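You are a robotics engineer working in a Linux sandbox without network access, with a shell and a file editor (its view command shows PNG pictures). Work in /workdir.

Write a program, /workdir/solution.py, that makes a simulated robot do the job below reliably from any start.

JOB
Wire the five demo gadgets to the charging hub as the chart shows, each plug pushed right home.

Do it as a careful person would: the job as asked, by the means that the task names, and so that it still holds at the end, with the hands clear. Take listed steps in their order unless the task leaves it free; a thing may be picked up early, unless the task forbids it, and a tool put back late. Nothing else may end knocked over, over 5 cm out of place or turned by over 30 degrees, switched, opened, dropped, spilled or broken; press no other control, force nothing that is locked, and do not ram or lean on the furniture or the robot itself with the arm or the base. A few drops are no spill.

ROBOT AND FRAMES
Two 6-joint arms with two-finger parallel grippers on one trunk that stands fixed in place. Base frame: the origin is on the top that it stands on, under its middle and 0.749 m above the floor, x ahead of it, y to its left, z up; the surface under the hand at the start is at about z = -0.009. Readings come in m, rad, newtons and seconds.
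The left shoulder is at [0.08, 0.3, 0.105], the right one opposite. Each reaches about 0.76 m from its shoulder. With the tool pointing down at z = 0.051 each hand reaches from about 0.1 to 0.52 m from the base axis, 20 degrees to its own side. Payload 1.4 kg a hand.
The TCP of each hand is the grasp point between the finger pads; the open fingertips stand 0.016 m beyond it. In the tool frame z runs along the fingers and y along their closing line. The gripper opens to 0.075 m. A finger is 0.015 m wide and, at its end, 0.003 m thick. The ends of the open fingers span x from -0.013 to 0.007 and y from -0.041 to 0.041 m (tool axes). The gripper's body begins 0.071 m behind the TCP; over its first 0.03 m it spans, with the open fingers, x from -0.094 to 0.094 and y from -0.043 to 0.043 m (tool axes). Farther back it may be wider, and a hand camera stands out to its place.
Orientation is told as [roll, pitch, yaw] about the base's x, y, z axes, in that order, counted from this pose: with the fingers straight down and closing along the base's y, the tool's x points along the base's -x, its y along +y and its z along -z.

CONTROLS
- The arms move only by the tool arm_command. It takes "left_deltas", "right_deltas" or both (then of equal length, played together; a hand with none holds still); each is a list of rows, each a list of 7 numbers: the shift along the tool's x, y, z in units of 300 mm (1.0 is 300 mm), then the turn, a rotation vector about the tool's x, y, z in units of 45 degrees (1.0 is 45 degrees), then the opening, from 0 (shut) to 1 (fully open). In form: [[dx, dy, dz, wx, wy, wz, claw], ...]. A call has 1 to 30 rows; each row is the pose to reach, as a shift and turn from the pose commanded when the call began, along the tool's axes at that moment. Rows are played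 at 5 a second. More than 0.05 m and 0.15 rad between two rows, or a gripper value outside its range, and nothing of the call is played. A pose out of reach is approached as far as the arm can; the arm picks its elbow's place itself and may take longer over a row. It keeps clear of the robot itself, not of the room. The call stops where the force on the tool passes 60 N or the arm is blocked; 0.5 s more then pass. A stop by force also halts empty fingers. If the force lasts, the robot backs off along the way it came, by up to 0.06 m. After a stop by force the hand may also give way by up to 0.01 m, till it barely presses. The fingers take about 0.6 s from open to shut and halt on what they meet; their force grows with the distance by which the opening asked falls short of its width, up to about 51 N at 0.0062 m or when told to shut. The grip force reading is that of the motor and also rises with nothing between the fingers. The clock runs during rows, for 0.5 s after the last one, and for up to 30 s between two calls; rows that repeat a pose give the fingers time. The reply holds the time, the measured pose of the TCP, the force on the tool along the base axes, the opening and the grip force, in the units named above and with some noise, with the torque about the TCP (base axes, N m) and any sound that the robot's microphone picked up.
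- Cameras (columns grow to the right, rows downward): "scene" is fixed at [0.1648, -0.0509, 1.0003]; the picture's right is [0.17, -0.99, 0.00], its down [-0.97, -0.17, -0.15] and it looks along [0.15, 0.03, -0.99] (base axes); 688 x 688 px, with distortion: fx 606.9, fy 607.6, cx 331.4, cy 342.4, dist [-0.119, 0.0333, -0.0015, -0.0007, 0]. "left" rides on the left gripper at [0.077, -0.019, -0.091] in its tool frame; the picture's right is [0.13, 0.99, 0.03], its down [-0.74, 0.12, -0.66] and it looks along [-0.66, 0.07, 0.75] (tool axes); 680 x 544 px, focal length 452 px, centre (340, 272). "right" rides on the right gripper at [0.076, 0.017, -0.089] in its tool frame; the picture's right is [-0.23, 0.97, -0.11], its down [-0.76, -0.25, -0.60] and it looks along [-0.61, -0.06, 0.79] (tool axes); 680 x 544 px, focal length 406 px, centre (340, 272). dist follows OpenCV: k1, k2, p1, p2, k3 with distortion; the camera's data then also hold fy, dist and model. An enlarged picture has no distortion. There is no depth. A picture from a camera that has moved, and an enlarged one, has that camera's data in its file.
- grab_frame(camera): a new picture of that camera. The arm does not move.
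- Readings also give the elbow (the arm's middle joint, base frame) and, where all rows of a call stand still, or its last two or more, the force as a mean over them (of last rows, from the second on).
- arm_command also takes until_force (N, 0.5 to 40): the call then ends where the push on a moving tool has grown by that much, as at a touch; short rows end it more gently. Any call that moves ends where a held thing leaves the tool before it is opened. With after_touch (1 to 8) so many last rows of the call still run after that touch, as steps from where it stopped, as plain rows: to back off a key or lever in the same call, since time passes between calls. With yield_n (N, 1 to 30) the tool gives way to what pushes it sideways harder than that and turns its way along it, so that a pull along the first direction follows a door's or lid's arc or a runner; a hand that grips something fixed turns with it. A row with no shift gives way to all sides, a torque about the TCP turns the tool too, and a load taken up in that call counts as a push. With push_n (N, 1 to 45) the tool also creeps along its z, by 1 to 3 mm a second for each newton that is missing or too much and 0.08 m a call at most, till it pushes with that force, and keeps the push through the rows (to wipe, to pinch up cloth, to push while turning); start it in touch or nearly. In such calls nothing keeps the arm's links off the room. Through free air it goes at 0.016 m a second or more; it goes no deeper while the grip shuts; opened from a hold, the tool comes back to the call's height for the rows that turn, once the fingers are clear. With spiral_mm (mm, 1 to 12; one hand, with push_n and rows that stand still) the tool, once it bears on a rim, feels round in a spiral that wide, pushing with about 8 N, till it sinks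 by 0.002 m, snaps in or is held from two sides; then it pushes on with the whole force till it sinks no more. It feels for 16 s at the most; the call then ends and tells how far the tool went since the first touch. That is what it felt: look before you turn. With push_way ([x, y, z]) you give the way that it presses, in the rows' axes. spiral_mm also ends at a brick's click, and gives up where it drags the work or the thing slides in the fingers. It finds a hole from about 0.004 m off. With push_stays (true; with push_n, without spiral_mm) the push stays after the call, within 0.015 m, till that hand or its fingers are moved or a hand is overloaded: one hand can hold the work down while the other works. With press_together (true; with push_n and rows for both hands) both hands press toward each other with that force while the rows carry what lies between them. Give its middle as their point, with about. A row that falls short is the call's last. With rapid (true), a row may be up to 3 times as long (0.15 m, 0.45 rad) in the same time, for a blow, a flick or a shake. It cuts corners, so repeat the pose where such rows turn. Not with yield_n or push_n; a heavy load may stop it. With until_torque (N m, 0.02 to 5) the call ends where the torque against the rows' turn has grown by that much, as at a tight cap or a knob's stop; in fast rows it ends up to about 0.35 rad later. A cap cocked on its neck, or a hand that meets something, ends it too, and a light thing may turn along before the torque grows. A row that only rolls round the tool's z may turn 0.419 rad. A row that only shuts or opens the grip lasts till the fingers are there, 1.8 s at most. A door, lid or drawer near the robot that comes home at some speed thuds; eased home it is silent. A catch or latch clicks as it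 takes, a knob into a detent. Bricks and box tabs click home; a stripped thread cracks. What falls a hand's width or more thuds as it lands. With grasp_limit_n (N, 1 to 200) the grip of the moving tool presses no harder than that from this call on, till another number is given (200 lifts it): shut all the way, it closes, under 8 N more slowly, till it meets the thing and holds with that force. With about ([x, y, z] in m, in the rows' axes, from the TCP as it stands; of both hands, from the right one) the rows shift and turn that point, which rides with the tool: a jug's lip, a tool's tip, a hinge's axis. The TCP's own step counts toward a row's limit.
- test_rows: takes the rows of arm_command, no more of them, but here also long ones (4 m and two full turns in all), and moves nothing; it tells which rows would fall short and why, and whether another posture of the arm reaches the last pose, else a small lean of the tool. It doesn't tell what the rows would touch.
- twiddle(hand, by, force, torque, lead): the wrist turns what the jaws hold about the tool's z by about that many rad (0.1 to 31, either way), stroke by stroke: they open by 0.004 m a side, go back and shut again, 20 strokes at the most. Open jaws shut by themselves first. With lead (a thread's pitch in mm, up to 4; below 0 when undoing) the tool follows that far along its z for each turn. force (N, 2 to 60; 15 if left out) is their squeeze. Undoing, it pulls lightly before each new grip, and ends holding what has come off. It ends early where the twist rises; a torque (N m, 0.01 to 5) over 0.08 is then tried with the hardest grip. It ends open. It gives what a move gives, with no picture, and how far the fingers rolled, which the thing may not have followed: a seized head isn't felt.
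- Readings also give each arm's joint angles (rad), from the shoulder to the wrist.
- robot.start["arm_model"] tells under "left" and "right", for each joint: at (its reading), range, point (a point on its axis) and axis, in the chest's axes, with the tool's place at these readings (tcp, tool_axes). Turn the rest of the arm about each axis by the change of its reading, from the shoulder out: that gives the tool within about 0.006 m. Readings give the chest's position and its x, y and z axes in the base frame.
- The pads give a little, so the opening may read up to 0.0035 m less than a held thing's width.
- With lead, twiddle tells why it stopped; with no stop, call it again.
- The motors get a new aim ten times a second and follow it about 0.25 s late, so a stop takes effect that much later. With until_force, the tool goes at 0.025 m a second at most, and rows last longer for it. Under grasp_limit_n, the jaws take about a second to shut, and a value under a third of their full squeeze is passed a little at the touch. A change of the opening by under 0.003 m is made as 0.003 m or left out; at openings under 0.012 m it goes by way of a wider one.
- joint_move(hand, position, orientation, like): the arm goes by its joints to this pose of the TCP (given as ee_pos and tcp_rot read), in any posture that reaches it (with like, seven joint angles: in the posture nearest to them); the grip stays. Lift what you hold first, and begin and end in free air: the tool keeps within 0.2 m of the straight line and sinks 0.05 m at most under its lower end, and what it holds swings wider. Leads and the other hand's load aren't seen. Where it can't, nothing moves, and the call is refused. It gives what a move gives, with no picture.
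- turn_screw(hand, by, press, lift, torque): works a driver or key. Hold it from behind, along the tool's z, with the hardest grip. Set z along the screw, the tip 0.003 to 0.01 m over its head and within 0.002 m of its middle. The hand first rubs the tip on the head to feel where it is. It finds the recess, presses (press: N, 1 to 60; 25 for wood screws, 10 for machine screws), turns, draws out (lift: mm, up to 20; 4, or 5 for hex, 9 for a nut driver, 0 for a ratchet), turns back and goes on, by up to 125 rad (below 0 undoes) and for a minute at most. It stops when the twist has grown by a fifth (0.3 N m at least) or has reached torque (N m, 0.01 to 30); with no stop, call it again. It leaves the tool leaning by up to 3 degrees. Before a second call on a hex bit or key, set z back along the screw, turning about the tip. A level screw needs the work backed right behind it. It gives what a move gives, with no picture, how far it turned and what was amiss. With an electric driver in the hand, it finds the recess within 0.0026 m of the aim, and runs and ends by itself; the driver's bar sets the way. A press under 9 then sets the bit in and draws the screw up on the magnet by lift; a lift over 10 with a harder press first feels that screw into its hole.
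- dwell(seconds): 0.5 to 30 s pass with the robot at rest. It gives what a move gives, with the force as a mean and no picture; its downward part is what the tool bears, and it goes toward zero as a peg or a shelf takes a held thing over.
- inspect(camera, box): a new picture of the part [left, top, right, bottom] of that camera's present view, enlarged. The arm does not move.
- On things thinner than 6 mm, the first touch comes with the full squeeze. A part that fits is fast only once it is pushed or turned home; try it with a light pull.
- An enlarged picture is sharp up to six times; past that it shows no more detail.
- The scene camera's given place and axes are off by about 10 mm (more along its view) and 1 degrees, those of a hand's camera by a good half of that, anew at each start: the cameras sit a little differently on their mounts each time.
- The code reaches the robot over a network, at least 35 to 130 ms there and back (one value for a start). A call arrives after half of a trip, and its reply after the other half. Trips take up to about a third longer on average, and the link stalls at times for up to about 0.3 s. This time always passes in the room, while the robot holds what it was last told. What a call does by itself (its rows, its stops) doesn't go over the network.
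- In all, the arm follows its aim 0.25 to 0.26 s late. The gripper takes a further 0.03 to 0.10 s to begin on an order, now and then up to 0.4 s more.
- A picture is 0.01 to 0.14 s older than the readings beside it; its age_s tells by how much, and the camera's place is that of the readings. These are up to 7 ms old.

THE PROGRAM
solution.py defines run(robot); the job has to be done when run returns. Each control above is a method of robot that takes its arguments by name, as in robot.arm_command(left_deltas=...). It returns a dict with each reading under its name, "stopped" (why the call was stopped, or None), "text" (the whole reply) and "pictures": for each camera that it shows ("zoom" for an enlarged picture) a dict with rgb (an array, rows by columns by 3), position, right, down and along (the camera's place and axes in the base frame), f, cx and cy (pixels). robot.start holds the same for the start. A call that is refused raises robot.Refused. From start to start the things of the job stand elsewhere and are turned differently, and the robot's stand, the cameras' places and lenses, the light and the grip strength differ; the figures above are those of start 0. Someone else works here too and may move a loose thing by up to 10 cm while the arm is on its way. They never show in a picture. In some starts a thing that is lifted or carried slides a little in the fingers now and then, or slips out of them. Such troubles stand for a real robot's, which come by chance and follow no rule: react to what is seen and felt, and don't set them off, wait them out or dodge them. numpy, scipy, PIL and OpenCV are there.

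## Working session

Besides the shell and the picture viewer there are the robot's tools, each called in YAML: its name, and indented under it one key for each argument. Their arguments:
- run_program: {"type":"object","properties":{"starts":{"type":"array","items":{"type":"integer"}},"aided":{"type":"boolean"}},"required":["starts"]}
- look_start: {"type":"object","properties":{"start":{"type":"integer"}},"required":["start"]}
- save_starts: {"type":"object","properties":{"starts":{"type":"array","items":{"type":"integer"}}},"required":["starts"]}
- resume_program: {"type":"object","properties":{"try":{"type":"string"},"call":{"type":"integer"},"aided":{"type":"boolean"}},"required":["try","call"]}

Start 0 reads:
t: 0.0
left_ee_pos: [0.3975, 0.2959, 0.1156]
left_tcp_rot: [-0.005, 0.012, 0.0]
left_contact_force: [-0.1, -0.8, -0.4]
left_torque: [0.01, -0.04, -0.01]
left_gripper_width: 0.075
left_finger_force: 0.1
left_joint angles: [0.009, 0.44, 0.0, 1.326, 1.389, 1.566, 0.009]
left_elbow: [0.192, 0.299, 0.344]
right_ee_pos: [0.3972, -0.296, 0.12]
right_tcp_rot: [0.005, 0.031, -0.004]
right_contact_force: [-0.3, 0.7, -0.3]
right_torque: [-0.02, -0.01, 0.0]
right_gripper_width: 0.075
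right_finger_force: 0.1
right_joint angles: [0.007, 0.459, 0.0, 1.285, 1.429, 1.564, 0.01]
right_elbow: [0.197, -0.2991, 0.342]
chest position: [0.0001, -0.0001, 0.1051]
chest axes: [[1.0, 0.0, 0.0], [0.0, 1.0, 0.0], [0.0, 0.0, 1.0]]
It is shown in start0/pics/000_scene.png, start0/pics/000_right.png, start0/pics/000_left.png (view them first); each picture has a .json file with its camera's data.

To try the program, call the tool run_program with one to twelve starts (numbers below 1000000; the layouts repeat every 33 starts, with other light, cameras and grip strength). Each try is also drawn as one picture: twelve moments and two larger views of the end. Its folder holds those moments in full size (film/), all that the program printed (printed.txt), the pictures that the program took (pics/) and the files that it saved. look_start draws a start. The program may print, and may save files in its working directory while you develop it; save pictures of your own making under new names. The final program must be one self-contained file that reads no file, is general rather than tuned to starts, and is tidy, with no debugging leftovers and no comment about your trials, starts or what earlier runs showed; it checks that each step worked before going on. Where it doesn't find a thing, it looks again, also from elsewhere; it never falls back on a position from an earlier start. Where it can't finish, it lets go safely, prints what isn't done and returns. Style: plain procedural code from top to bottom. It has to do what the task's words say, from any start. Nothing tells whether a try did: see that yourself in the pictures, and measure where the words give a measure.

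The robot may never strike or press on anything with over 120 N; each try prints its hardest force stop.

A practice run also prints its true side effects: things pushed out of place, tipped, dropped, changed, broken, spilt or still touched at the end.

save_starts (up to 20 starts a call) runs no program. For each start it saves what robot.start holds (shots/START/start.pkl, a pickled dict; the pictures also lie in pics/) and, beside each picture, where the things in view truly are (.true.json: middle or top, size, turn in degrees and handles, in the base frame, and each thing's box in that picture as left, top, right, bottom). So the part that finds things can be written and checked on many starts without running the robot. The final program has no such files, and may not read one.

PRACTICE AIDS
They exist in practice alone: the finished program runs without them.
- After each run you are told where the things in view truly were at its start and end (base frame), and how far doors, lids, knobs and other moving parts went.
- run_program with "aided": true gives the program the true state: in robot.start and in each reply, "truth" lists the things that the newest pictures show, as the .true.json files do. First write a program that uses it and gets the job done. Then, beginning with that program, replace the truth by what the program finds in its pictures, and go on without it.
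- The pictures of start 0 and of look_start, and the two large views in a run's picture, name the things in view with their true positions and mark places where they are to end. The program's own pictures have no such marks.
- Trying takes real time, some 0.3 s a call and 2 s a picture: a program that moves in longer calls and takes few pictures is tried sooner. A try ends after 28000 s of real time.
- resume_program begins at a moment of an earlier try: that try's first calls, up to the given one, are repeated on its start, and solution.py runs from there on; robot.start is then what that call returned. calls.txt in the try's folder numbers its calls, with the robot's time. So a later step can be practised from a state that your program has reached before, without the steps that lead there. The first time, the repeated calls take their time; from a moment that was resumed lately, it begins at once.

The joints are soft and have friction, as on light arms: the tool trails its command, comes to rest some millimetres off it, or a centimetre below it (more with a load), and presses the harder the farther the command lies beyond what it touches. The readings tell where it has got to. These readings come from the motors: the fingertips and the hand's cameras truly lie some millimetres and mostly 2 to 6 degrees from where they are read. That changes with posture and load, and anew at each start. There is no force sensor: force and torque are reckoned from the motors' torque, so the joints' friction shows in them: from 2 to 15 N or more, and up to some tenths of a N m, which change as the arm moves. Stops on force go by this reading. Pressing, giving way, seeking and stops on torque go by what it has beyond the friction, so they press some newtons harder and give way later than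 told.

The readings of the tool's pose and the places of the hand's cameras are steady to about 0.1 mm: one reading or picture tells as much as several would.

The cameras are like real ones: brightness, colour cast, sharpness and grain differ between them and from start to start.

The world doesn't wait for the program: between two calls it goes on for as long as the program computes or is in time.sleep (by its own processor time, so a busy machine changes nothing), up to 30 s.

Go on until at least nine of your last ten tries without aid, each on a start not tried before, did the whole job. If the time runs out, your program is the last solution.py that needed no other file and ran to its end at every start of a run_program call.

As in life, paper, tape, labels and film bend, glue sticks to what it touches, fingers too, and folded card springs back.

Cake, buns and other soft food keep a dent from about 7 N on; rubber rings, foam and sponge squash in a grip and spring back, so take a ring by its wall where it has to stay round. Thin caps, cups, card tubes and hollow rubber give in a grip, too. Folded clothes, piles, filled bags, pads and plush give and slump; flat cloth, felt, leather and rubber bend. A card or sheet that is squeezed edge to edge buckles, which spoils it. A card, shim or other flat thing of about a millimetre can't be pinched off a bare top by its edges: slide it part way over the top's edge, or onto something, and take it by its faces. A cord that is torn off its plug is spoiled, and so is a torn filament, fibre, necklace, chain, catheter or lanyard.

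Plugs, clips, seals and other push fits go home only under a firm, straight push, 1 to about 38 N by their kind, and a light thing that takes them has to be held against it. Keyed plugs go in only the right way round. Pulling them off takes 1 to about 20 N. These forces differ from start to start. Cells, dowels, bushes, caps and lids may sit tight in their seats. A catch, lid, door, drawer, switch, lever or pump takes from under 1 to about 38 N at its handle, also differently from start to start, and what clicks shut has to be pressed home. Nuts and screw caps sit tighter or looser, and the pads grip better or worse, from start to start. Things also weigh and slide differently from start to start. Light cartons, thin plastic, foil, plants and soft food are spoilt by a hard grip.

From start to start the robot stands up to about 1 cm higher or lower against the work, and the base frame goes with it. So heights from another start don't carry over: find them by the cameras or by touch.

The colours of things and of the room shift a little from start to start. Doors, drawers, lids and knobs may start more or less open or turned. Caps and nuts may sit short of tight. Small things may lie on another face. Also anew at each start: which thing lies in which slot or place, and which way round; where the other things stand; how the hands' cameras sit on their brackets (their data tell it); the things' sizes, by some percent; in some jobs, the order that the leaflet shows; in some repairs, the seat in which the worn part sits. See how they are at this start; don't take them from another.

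```bash
cd /workdir; ls -laR . | head -50; for f in start0/pics/*.json; do echo $f; cat $f; echo; done; nproc; free -g
```

```text
.:
total 16
drwxr-xr-x  4 agent agent 4096 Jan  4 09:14 .
drwxr-xr-x 22 root  root  4096 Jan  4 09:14 ..
drwxr-xr-x  2 agent agent 4096 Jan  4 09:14 pics
drwxr-xr-x  3 agent agent 4096 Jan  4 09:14 start0

./pics:
total 8
drwxr-xr-x 2 agent agent 4096 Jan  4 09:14 .
drwxr-xr-x 4 agent agent 4096 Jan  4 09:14 ..

./start0:
total 12
drwxr-xr-x 3 agent agent 4096 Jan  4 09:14 .
drwxr-xr-x 4 agent agent 4096 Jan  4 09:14 ..
drwxr-xr-x 2 agent agent 4096 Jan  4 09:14 pics

./start0/pics:
total 1612
drwxr-xr-x 2 agent agent   4096 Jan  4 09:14 .
drwxr-xr-x 3 agent agent   4096 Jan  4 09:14 ..
-rw-r--r-- 1 agent agent    197 Jan  1  1970 000_left.json
-rw-r--r-- 1 agent agent 448861 Jan  1  1970 000_left.png
-rw-r--r-- 1 agent agent    197 Jan  1  1970 000_right.json
-rw-r--r-- 1 agent agent 502229 Jan  1  1970 000_right.png
-rw-r--r-- 1 agent agent    278 Jan  1  1970 000_scene.json
-rw-r--r-- 1 agent agent 673494 Jan  1  1970 000_scene.png
start0/pics/000_left.json
{"position": [0.3225, 0.2758, 0.2094], "right": [-0.1309, 0.9909, -0.03], "down": [0.7504, 0.1189, 0.6502], "along": [0.6478, 0.0627, -0.7591], "f": 451.9, "cx": 340.0, "cy": 272.0, "age_s": 0.049}
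start0/pics/000_right.json
{"position": [0.3248, -0.28, 0.2122], "right": [0.2408, 0.9649, 0.105], "down": [0.7769, -0.2564, 0.5751], "along": [0.5819, -0.0569, -0.8113], "f": 405.5, "cx": 340.0, "cy": 272.0, "age_s": 0.021}
start0/pics/000_scene.json
{"position": [0.1648, -0.0509, 1.0003], "right": [0.1676, -0.9859, 0.0], "down": [-0.9746, -0.1657, -0.1507], "along": [0.1486, 0.0253, -0.9886], "f": 606.9, "cx": 331.4, "cy": 342.4, "fy": 607.6, "dist": [-0.119, 0.0333, -0.0015, -0.0007, 0], "model": "radial", "age_s": 0.024}
2
               total        used        free      shared  buff/cache   available
Mem:               3           0           3           0           0           3
Swap:              0           0           0
```

View /workdir/start0/pics/000_scene.png

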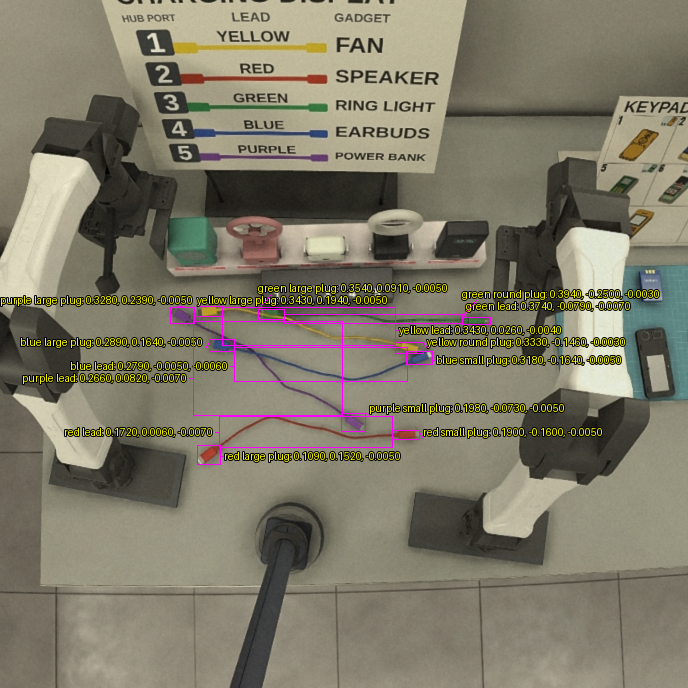

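View /workdir/start0/pics/000_right.png

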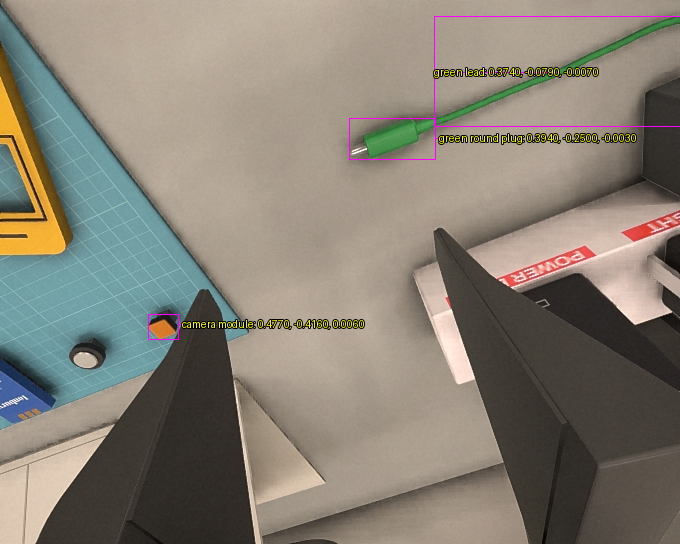

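View /workdir/start0/pics/000_left.png

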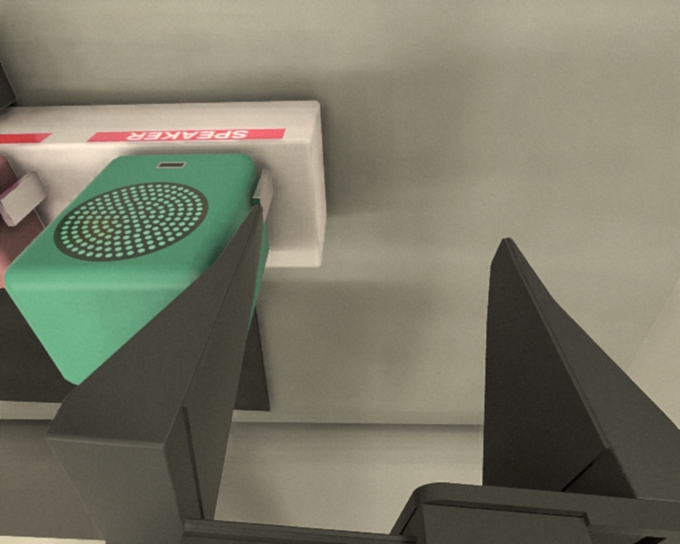

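save_starts:
  starts: [0,1,2,3,4,5,6,7,8,9,10,11,12,13,14,15,16,17,18,19]

```text
shots/0: start.pkl, pics/000_scene.true.json, pics/000_right.true.json, pics/000_left.true.json
shots/1: start.pkl, pics/000_scene.true.json, pics/000_right.true.json, pics/000_left.true.json
shots/2: start.pkl, pics/000_scene.true.json, pics/000_right.true.json, pics/000_left.true.json
shots/3: start.pkl, pics/000_scene.true.json, pics/000_right.true.json, pics/000_left.true.json
shots/4: start.pkl, pics/000_scene.true.json, pics/000_right.true.json, pics/000_left.true.json
shots/5: start.pkl, pics/000_scene.true.json, pics/000_right.true.json, pics/000_left.true.json
shots/6: start.pkl, pics/000_scene.true.json, pics/000_right.true.json, pics/000_left.true.json
shots/7: start.pkl, pics/000_scene.true.json, pics/000_right.true.json, pics/000_left.true.json
shots/8: start.pkl, pics/000_scene.true.json, pics/000_right.true.json, pics/000_left.true.json
shots/9: start.pkl, pics/000_scene.true.json, pics/000_right.true.json, pics/000_left.true.json
shots/10: start.pkl, pics/000_scene.true.json, pics/000_right.true.json, pics/000_left.true.json
shots/11: start.pkl, pics/000_scene.true.json, pics/000_right.true.json, pics/000_left.true.json
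shots/12: start.pkl, pics/000_scene.true.json, pics/000_right.true.json, pics/000_left.true.json
shots/13: start.pkl, pics/000_scene.true.json, pics/000_right.true.json, pics/000_left.true.json
shots/14: start.pkl, pics/000_scene.true.json, pics/000_right.true.json, pics/000_left.true.json
shots/15: start.pkl, pics/000_scene.true.json, pics/000_right.true.json, pics/000_left.true.json
shots/16: start.pkl, pics/000_scene.true.json, pics/000_right.true.json, pics/000_left.true.json
shots/17: start.pkl, pics/000_scene.true.json, pics/000_right.true.json, pics/000_left.true.json
shots/18: start.pkl, pics/000_scene.true.json, pics/000_right.true.json, pics/000_left.true.json
shots/19: start.pkl, pics/000_scene.true.json, pics/000_right.true.json, pics/000_left.true.json
```

look_start:
  start: 1

```text
t: 0.0
left_ee_pos: [0.3962, 0.2955, 0.1144]
left_tcp_rot: [-0.005, 0.021, 0.0]
left_contact_force: [0.1, 0.0, -1.4]
left_torque: [0.02, 0.01, -0.02]
left_gripper_width: 0.0749
left_finger_force: 0.1
left_joint angles: [0.009, 0.443, 0.0, 1.328, 1.391, 1.564, 0.009]
left_elbow: [0.1931, 0.2992, 0.3437]
right_ee_pos: [0.3969, -0.2958, 0.1201]
right_tcp_rot: [0.004, 0.031, -0.007]
right_contact_force: [0.8, 0.8, 0.3]
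right_torque: [-0.01, -0.04, -0.02]
right_gripper_width: 0.0749
right_finger_force: 0.0
right_joint angles: [0.009, 0.457, 0.0, 1.286, 1.429, 1.567, 0.016]
right_elbow: [0.197, -0.299, 0.3421]
chest position: [0.0, 0.0, 0.105]
chest axes: [[1.0, 0.0, 0.0], [0.0, 1.0, 0.0], [0.0, 0.0, 1.0]]
pictures: runs/002_start1/pics/000_scene.png, runs/002_start1/pics/000_right.png, runs/002_start1/pics/000_left.png
```

save_starts:
  starts: [20,21,22,23,24,25,26,27,28,29,30,31,32,33,34,35,36,37,38,39]

```text
shots/20: start.pkl, pics/000_scene.true.json, pics/000_right.true.json, pics/000_left.true.json
shots/21: start.pkl, pics/000_scene.true.json, pics/000_right.true.json, pics/000_left.true.json
shots/22: start.pkl, pics/000_scene.true.json, pics/000_right.true.json, pics/000_left.true.json
shots/23: start.pkl, pics/000_scene.true.json, pics/000_right.true.json, pics/000_left.true.json
shots/24: start.pkl, pics/000_scene.true.json, pics/000_right.true.json, pics/000_left.true.json
shots/25: start.pkl, pics/000_scene.true.json, pics/000_right.true.json, pics/000_left.true.json
shots/26: start.pkl, pics/000_scene.true.json, pics/000_right.true.json, pics/000_left.true.json
shots/27: start.pkl, pics/000_scene.true.json, pics/000_right.true.json, pics/000_left.true.json
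shots/28: start.pkl, pics/000_scene.true.json, pics/000_right.true.json, pics/000_left.true.json
shots/29: start.pkl, pics/000_scene.true.json, pics/000_right.true.json, pics/000_left.true.json
shots/30: start.pkl, pics/000_scene.true.json, pics/000_right.true.json, pics/000_left.true.json
shots/31: start.pkl, pics/000_scene.true.json, pics/000_right.true.json, pics/000_left.true.json
shots/32: start.pkl, pics/000_scene.true.json, pics/000_right.true.json, pics/000_left.true.json
shots/33: start.pkl, pics/000_scene.true.json, pics/000_right.true.json, pics/000_left.true.json
shots/34: start.pkl, pics/000_scene.true.json, pics/000_right.true.json, pics/000_left.true.json
shots/35: start.pkl, pics/000_scene.true.json, pics/000_right.true.json, pics/000_left.true.json
shots/36: start.pkl, pics/000_scene.true.json, pics/000_right.true.json, pics/000_left.true.json
shots/37: start.pkl, pics/000_scene.true.json, pics/000_right.true.json, pics/000_left.true.json
shots/38: start.pkl, pics/000_scene.true.json, pics/000_right.true.json, pics/000_left.true.json
shots/39: start.pkl, pics/000_scene.true.json, pics/000_right.true.json, pics/000_left.true.json
```

```bash
cd /workdir; ls -R shots/0; cat shots/0/pics/000_scene.true.json; echo; cat shots/0/pics/000_left.true.json; python3 -c "
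import pickle
d=pickle.load(open('shots/0/start.pkl','rb'))
for k,v in d.items():
    if k=='pictures':
        for c,p in v.items(): print(c,{a:(b if a!='rgb' else b.shape) for a,b in p.items()})
    else: print(k,':',v)
"; python3 -V; pip list 2>/dev/null
```

```text
shots/0:
pics
start.pkl

shots/0/pics:
000_left.json
000_left.png
000_left.true.json
000_right.json
000_right.png
000_right.true.json
000_scene.json
000_scene.png
000_scene.true.json
{"time_s": 0.0, "things": [{"name": "yellow lead", "centre": [0.343, 0.026, -0.004], "corners": [[0.335, -0.123, -0.003], [0.335, -0.123, -0.003], [0.349, 0.174, -0.004], [0.349, 0.174, -0.004]], "top_z": 0.001, "box": [222, 307, 395, 345]}, {"name": "yellow large plug", "centre": [0.343, 0.194, -0.005], "size": [0.015, 0.008, 0.043], "yaw": 17.0, "tilt": 87, "foot_top_z": [-0.009, 0.0], "box": [197, 306, 222, 316]}, {"name": "yellow round plug", "centre": [0.333, -0.146, -0.003], "size": [0.011, 0.011, 0.048], "yaw": 174.0, "tilt": 90, "foot_top_z": [-0.009, 0.002], "box": [395, 342, 423, 353]}, {"name": "red lead", "centre": [0.172, 0.006, -0.007], "corners": [[0.124, 0.138, -0.005], [0.186, -0.14, -0.005], [0.186, -0.14, -0.005], [0.124, 0.138, -0.005]], "top_z": -0.005, "box": [219, 416, 392, 447]}, {"name": "red large plug", "centre": [0.109, 0.152, -0.005], "size": [0.015, 0.008, 0.043], "yaw": 47.0, "tilt": 90, "foot_top_z": [-0.009, -0.001], "box": [197, 445, 220, 464]}, {"name": "red small plug", "centre": [0.19, -0.16, -0.005], "size": [0.013, 0.008, 0.044], "yaw": -168.0, "tilt": 90, "foot_top_z": [-0.009, -0.001], "box": [392, 430, 419, 439]}, {"name": "green lead", "centre": [0.374, -0.079, -0.007], "corners": [[0.392, -0.228, -0.003], [0.392, -0.228, -0.003], [0.357, 0.07, -0.005], [0.357, 0.07, -0.005]], "top_z":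 -0.003, "box": [284, 314, 462, 323]}, {"name": "green large plug", "centre": [0.354, 0.091, -0.005], "size": [0.015, 0.008, 0.043], "yaw": 7.0, "tilt": 90, "foot_top_z": [-0.009, -0.001], "box": [258, 309, 284, 319]}, {"name": "green round plug", "centre": [0.394, -0.25, -0.003], "size": [0.011, 0.011, 0.048], "yaw": -173.0, "tilt": 90, "foot_top_z": [-0.009, 0.002], "box": [462, 317, 490, 324]}, {"name": "blue lead", "centre": [0.279, -0.005, -0.006], "corners": [[0.307, -0.146, -0.005], [0.307, -0.146, -0.005], [0.287, 0.143, -0.004], [0.287, 0.143, -0.004]], "top_z": -0.004, "box": [234, 347, 407, 381]}, {"name": "blue large plug", "centre": [0.289, 0.164, -0.005], "size": [0.015, 0.008, 0.043], "yaw": -5.0, "tilt": 88, "foot_top_z": [-0.009, 0.0], "box": [209, 339, 234, 351]}, {"name": "blue small plug", "centre": [0.318, -0.164, -0.005], "size": [0.013, 0.008, 0.044], "yaw": -151.0, "tilt": 90, "foot_top_z": [-0.009, -0.001], "box": [406, 351, 432, 364]}, {"name": "purple lead", "centre": [0.266, 0.082, -0.007], "corners": [[0.207, -0.054, -0.005], [0.207, -0.054, -0.005], [0.321, 0.22, -0.005], [0.321, 0.22, -0.005]], "top_z": -0.005, "box": [193, 321, 342, 415]}, {"name": "purple large plug", "centre": [0.328, 0.239, -0.005], "size": [0.015, 0.008, 0.043], "yaw": -20.0, "tilt": 90, "foot_top_z": [-0.009, -0.001], "box": [170, 307, 194, 323]}, {"name": "purple small plug", "centre": [0.198, -0.073, -0.005], "size": [0.013, 0.008, 0.044], "yaw": 154.0, "tilt": 90, "foot_top_z": [-0.009, -0.001], "box": [341, 413, 365, 431]}, {"name": "camera module", "centre": [0.477, -0.416, 0.006], "size": [0.013, 0.013, 0.007], "yaw": -80.0, "tilt": 0, "foot_top_z": [0.002, 0.009]}]}
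{"time_s": 0.0, "things": [{"name": "yellow lead", "centre": [0.343, 0.026, -0.004], "corners": [[0.335, -0.123, -0.003], [0.335, -0.123, -0.003], [0.349, 0.174, -0.004], [0.349, 0.174, -0.004]], "top_z": 0.001}, {"name": "yellow large plug", "centre": [0.343, 0.194, -0.005], "size": [0.015, 0.008, 0.043], "yaw": 17.0, "tilt": 87, "foot_top_z": [-0.009, 0.0]}, {"name": "yellow round plug", "centre": [0.333, -0.146, -0.003], "size": [0.011, 0.011, 0.048], "yaw": 174.0, "tilt": 90, "foot_top_z": [-0.009, 0.002]}, {"name": "red lead", "centre": [0.172, 0.006, -0.007], "corners": [[0.124, 0.138, -0.005], [0.186, -0.14, -0.005], [0.186, -0.14, -0.005], [0.124, 0.138, -0.005]], "top_z": -0.005}, {"name": "red large plug", "centre": [0.109, 0.152, -0.005], "size": [0.015, 0.008, 0.043], "yaw": 47.0, "tilt": 90, "foot_top_z": [-0.009, -0.001]}, {"name": "red small plug", "centre": [0.19, -0.16, -0.005], "size": [0.013, 0.008, 0.044], "yaw": -168.0, "tilt": 90, "foot_top_z": [-0.009, -0.001]}, {"name": "green lead", "centre": [0.374, -0.079, -0.007], "corners": [[0.392, -0.228, -0.003], [0.392, -0.228, -0.003], [0.357, 0.07, -0.005], [0.357, 0.07, -0.005]], "top_z": -0.003}, {"name": "green large plug", "centre": [0.354, 0.091, -0.005], "size": [0.015, 0.008, 0.043], "yaw": 7.0, "tilt": 90, "foot_top_z": [-0.009, -0.001]}, {"name": "green round plug", "centre": [0.394, -0.25, -0.003], "size": [0.011, 0.011, 0.048], "yaw": -173.0, "tilt": 90, "foot_top_z": [-0.009, 0.002]}, {"name": "blue lead", "centre": [0.279, -0.005, -0.006], "corners": [[0.307, -0.146, -0.005], [0.307, -0.146, -0.005], [0.287, 0.143, -0.004], [0.287, 0.143, -0.004]], "top_z": -0.004}, {"name": "blue large plug", "centre": [0.289, 0.164, -0.005], "size": [0.015, 0.008, 0.043], "yaw": -5.0, "tilt": 88, "foot_top_z":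 [-0.009, 0.0]}, {"name": "blue small plug", "centre": [0.318, -0.164, -0.005], "size": [0.013, 0.008, 0.044], "yaw": -151.0, "tilt": 90, "foot_top_z": [-0.009, -0.001]}, {"name": "purple lead", "centre": [0.266, 0.082, -0.007], "corners": [[0.207, -0.054, -0.005], [0.207, -0.054, -0.005], [0.321, 0.22, -0.005], [0.321, 0.22, -0.005]], "top_z": -0.005}, {"name": "purple large plug", "centre": [0.328, 0.239, -0.005], "size": [0.015, 0.008, 0.043], "yaw": -20.0, "tilt": 90, "foot_top_z": [-0.009, -0.001]}, {"name": "purple small plug", "centre": [0.198, -0.073, -0.005], "size": [0.013, 0.008, 0.044], "yaw": 154.0, "tilt": 90, "foot_top_z": [-0.009, -0.001]}, {"name": "camera module", "centre": [0.477, -0.416, 0.006], "size": [0.013, 0.013, 0.007], "yaw": -80.0, "tilt": 0, "foot_top_z": [0.002, 0.009]}]}stopped : None
text : t: 0.0
left_ee_pos: [0.3975, 0.2959, 0.1156]
left_tcp_rot: [-0.005, 0.012, 0.0]
left_contact_force: [-0.1, -0.8, -0.4]
left_torque: [0.01, -0.04, -0.01]
left_gripper_width: 0.075
left_finger_force: 0.1
left_joint angles: [0.009, 0.44, 0.0, 1.326, 1.389, 1.566, 0.009]
left_elbow: [0.192, 0.299, 0.344]
right_ee_pos: [0.3972, -0.296, 0.12]
right_tcp_rot: [0.005, 0.031, -0.004]
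right_contact_force: [-0.3, 0.7, -0.3]
right_torque: [-0.02, -0.01, 0.0]
right_gripper_width: 0.075
right_finger_force: 0.1
right_joint angles: [0.007, 0.459, 0.0, 1.285, 1.429, 1.564, 0.01]
right_elbow: [0.197, -0.2991, 0.342]
chest position: [0.0001, -0.0001, 0.1051]
chest axes: [[1.0, 0.0, 0.0], [0.0, 1.0, 0.0], [0.0, 0.0, 1.0]]
t : 0.0
left_ee_pos : [0.3975, 0.2959, 0.1156]
left_tcp_rot : [-0.005, 0.012, 0.0]
left_contact_force : [-0.1, -0.8, -0.4]
left_torque : [0.01, -0.04, -0.01]
left_gripper_width : 0.075
left_finger_force : 0.1
left_joint angles : [0.009, 0.44, 0.0, 1.326, 1.389, 1.566, 0.009]
left_elbow : [0.192, 0.299, 0.344]
right_ee_pos : [0.3972, -0.296, 0.12]
right_tcp_rot : [0.005, 0.031, -0.004]
right_contact_force : [-0.3, 0.7, -0.3]
right_torque : [-0.02, -0.01, 0.0]
right_gripper_width : 0.075
right_finger_force : 0.1
right_joint angles : [0.007, 0.459, 0.0, 1.285, 1.429, 1.564, 0.01]
right_elbow : [0.197, -0.2991, 0.342]
chest position : [0.0001, -0.0001, 0.1051]
chest axes : [[1.0, 0.0, 0.0], [0.0, 1.0, 0.0], [0.0, 0.0, 1.0]]
scene {'position': array([ 0.1648, -0.0509,  1.0003]), 'right': array([ 0.1676, -0.9859,  0.    ]), 'down': array([-0.9746, -0.1657, -0.1507]), 'along': array([ 0.1486,  0.0253, -0.9886]), 'f': 606.9, 'cx': 331.4, 'cy': 342.4, 'fy': 607.6, 'dist': array([-0.119 ,  0.0333, -0.0015, -0.0007,  0.    ]), 'model': 'radial', 'age_s': 0.024, 'rgb': (688, 688, 3)}
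right {'position': array([ 0.3248, -0.28  ,  0.2122]), 'right': array([0.2408, 0.9649, 0.105 ]), 'down': array([ 0.7769, -0.2564,  0.5751]), 'along': array([ 0.5819, -0.0569, -0.8113]), 'f': 405.5, 'cx': 340.0, 'cy': 272.0, 'age_s': 0.021, 'rgb': (544, 680, 3)}
left {'position': array([0.3225, 0.2758, 0.2094]), 'right': array([-0.1309,  0.9909, -0.03  ]), 'down': array([0.7504, 0.1189, 0.6502]), 'along': array([ 0.6478,  0.0627, -0.7591]), 'f': 451.9, 'cx': 340.0, 'cy': 272.0, 'age_s': 0.049, 'rgb': (544, 680, 3)}
arm_model : {'left': {'at': [0.0082, 0.44, 0.0, 1.32558, 1.38876, 1.56504, 0.00908], 'range': [[-2.58309, 3.01942], [-1.53589, 2.05949], [0.0, 0.0], [0.03491, 3.05433], [-1.53589, 1.53589], [0.03491, 3.10669], [-2.05949, 2.05949]], 'point': [[0.06, 0.3, -0.0409], [0.08, 0.2998, 0.0], [0.08, 0.2998, 0.0], [0.1925, 0.2989, 0.2389], [0.4444, 0.2968, 0.2503], [0.483, 0.2965, 0.1758], [0.443, 0.2966, 0.141]], 'axis': [[0.0, 0.0, -1.0], [0.0083, 1.0, 0.0], [0.0, 0.0, 0.0], [0.0083, 1.0, 0.0], [0.0083, 1.0, 0.0], [0.9999, -0.0083, -0.0128], [0.0128, 0.0056, 0.9999]], 'slides': [False, False, False, False, False, False, False], 'tcp': [0.3974, 0.2959, 0.0106], 'tool_axes': [[-0.9999, -0.0009, 0.0128], [-0.0009, 1.0, -0.0056], [-0.0128, -0.0056, -0.9999]]}, 'right': {'at': [0.00698, 0.45885, 0.0, 1.28404, 1.42977, 1.56434, 0.01047], 'range': [[-2.58309, 3.01942], [-1.53589, 2.05949], [0.0, 0.0], [0.03491, 3.05433], [-1.53589, 1.53589], [0.03491, 3.10669], [-2.05949, 2.05949]], 'point': [[0.06, -0.3, -0.0409], [0.08, -0.2998, 0.0], [0.08, -0.2998, 0.0], [0.1969, -0.299, 0.2367], [0.4486, -0.2972, 0.2539], [0.4857, -0.297, 0.1787], [0.4452, -0.2971, 0.1446]], 'axis': [[0.0, 0.0, 1.0], [-0.0071, 1.0, 0.0], [0.0, 0.0, 0.0], [-0.0071, 1.0, 0.0], [-0.0071, 1.0, 0.0], [-0.9995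, -0.0071, 0.0312], [-0.0312, 0.0062, -0.9995]], 'slides': [False, False, False, False, False, False, False], 'tcp': [0.3971, -0.2961, 0.0151], 'tool_axes': [[-0.9995, 0.0035, 0.0312], [0.0037, 1.0, 0.0061], [-0.0312, 0.0062, -0.9995]]}}
Python 3.13.15
```

View /workdir/runs/002_start1/pics/000_scene.png

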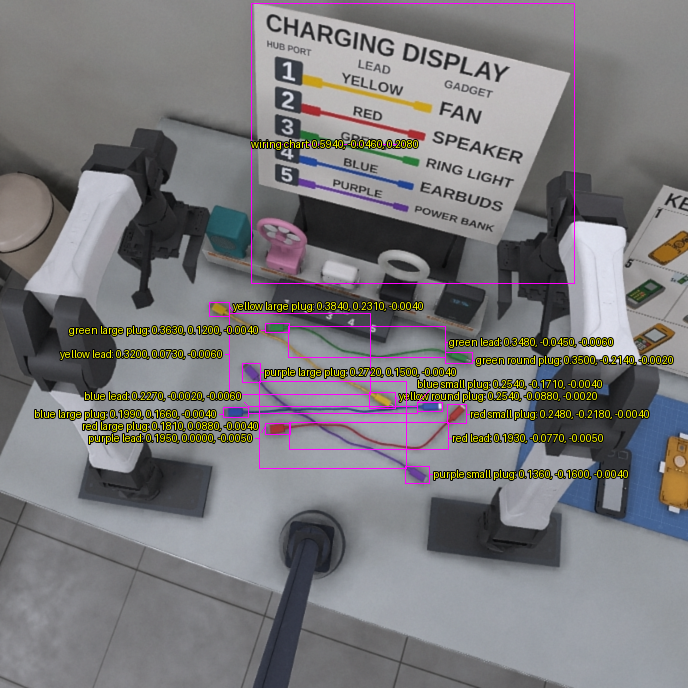

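```bash
cd /workdir; mkdir -p tmp; python3 -c "
import numpy, scipy, cv2, PIL; print(numpy.__version__, scipy.__version__, cv2.__version__, PIL.__version__)
try:
    import matplotlib; print('mpl')
except Exception as e: print(e)
"
cat > tmp/mont.py <<'E'
import pickle,cv2,numpy as np
ims=[]
for s in range(36):
    d=pickle.load(open(f'shots/{s}/start.pkl','rb'))
    im=d['pictures']['scene']['rgb'][:560,60:660].copy()
    cv2.putText(im,str(s),(5,550),0,1,(255,255,0),2)
    ims.append(im)
for k in range(3):
    rows=[np.hstack(ims[k*12+r*4:k*12+r*4+4]) for r in range(3)]
    m=np.vstack(rows)
    m=cv2.resize(m,None,fx=0.8,fy=0.8,interpolation=cv2.INTER_AREA)
    cv2.imwrite(f'tmp/m{k}.png',m[...,::-1])
E
python3 tmp/mont.py; fc-list 2>/dev/null | head; find / -name "*.ttf" 2>/dev/null | head
```

```text
2.3.5 1.16.1 4.12.0 12.3.0
No module named 'matplotlib'
```

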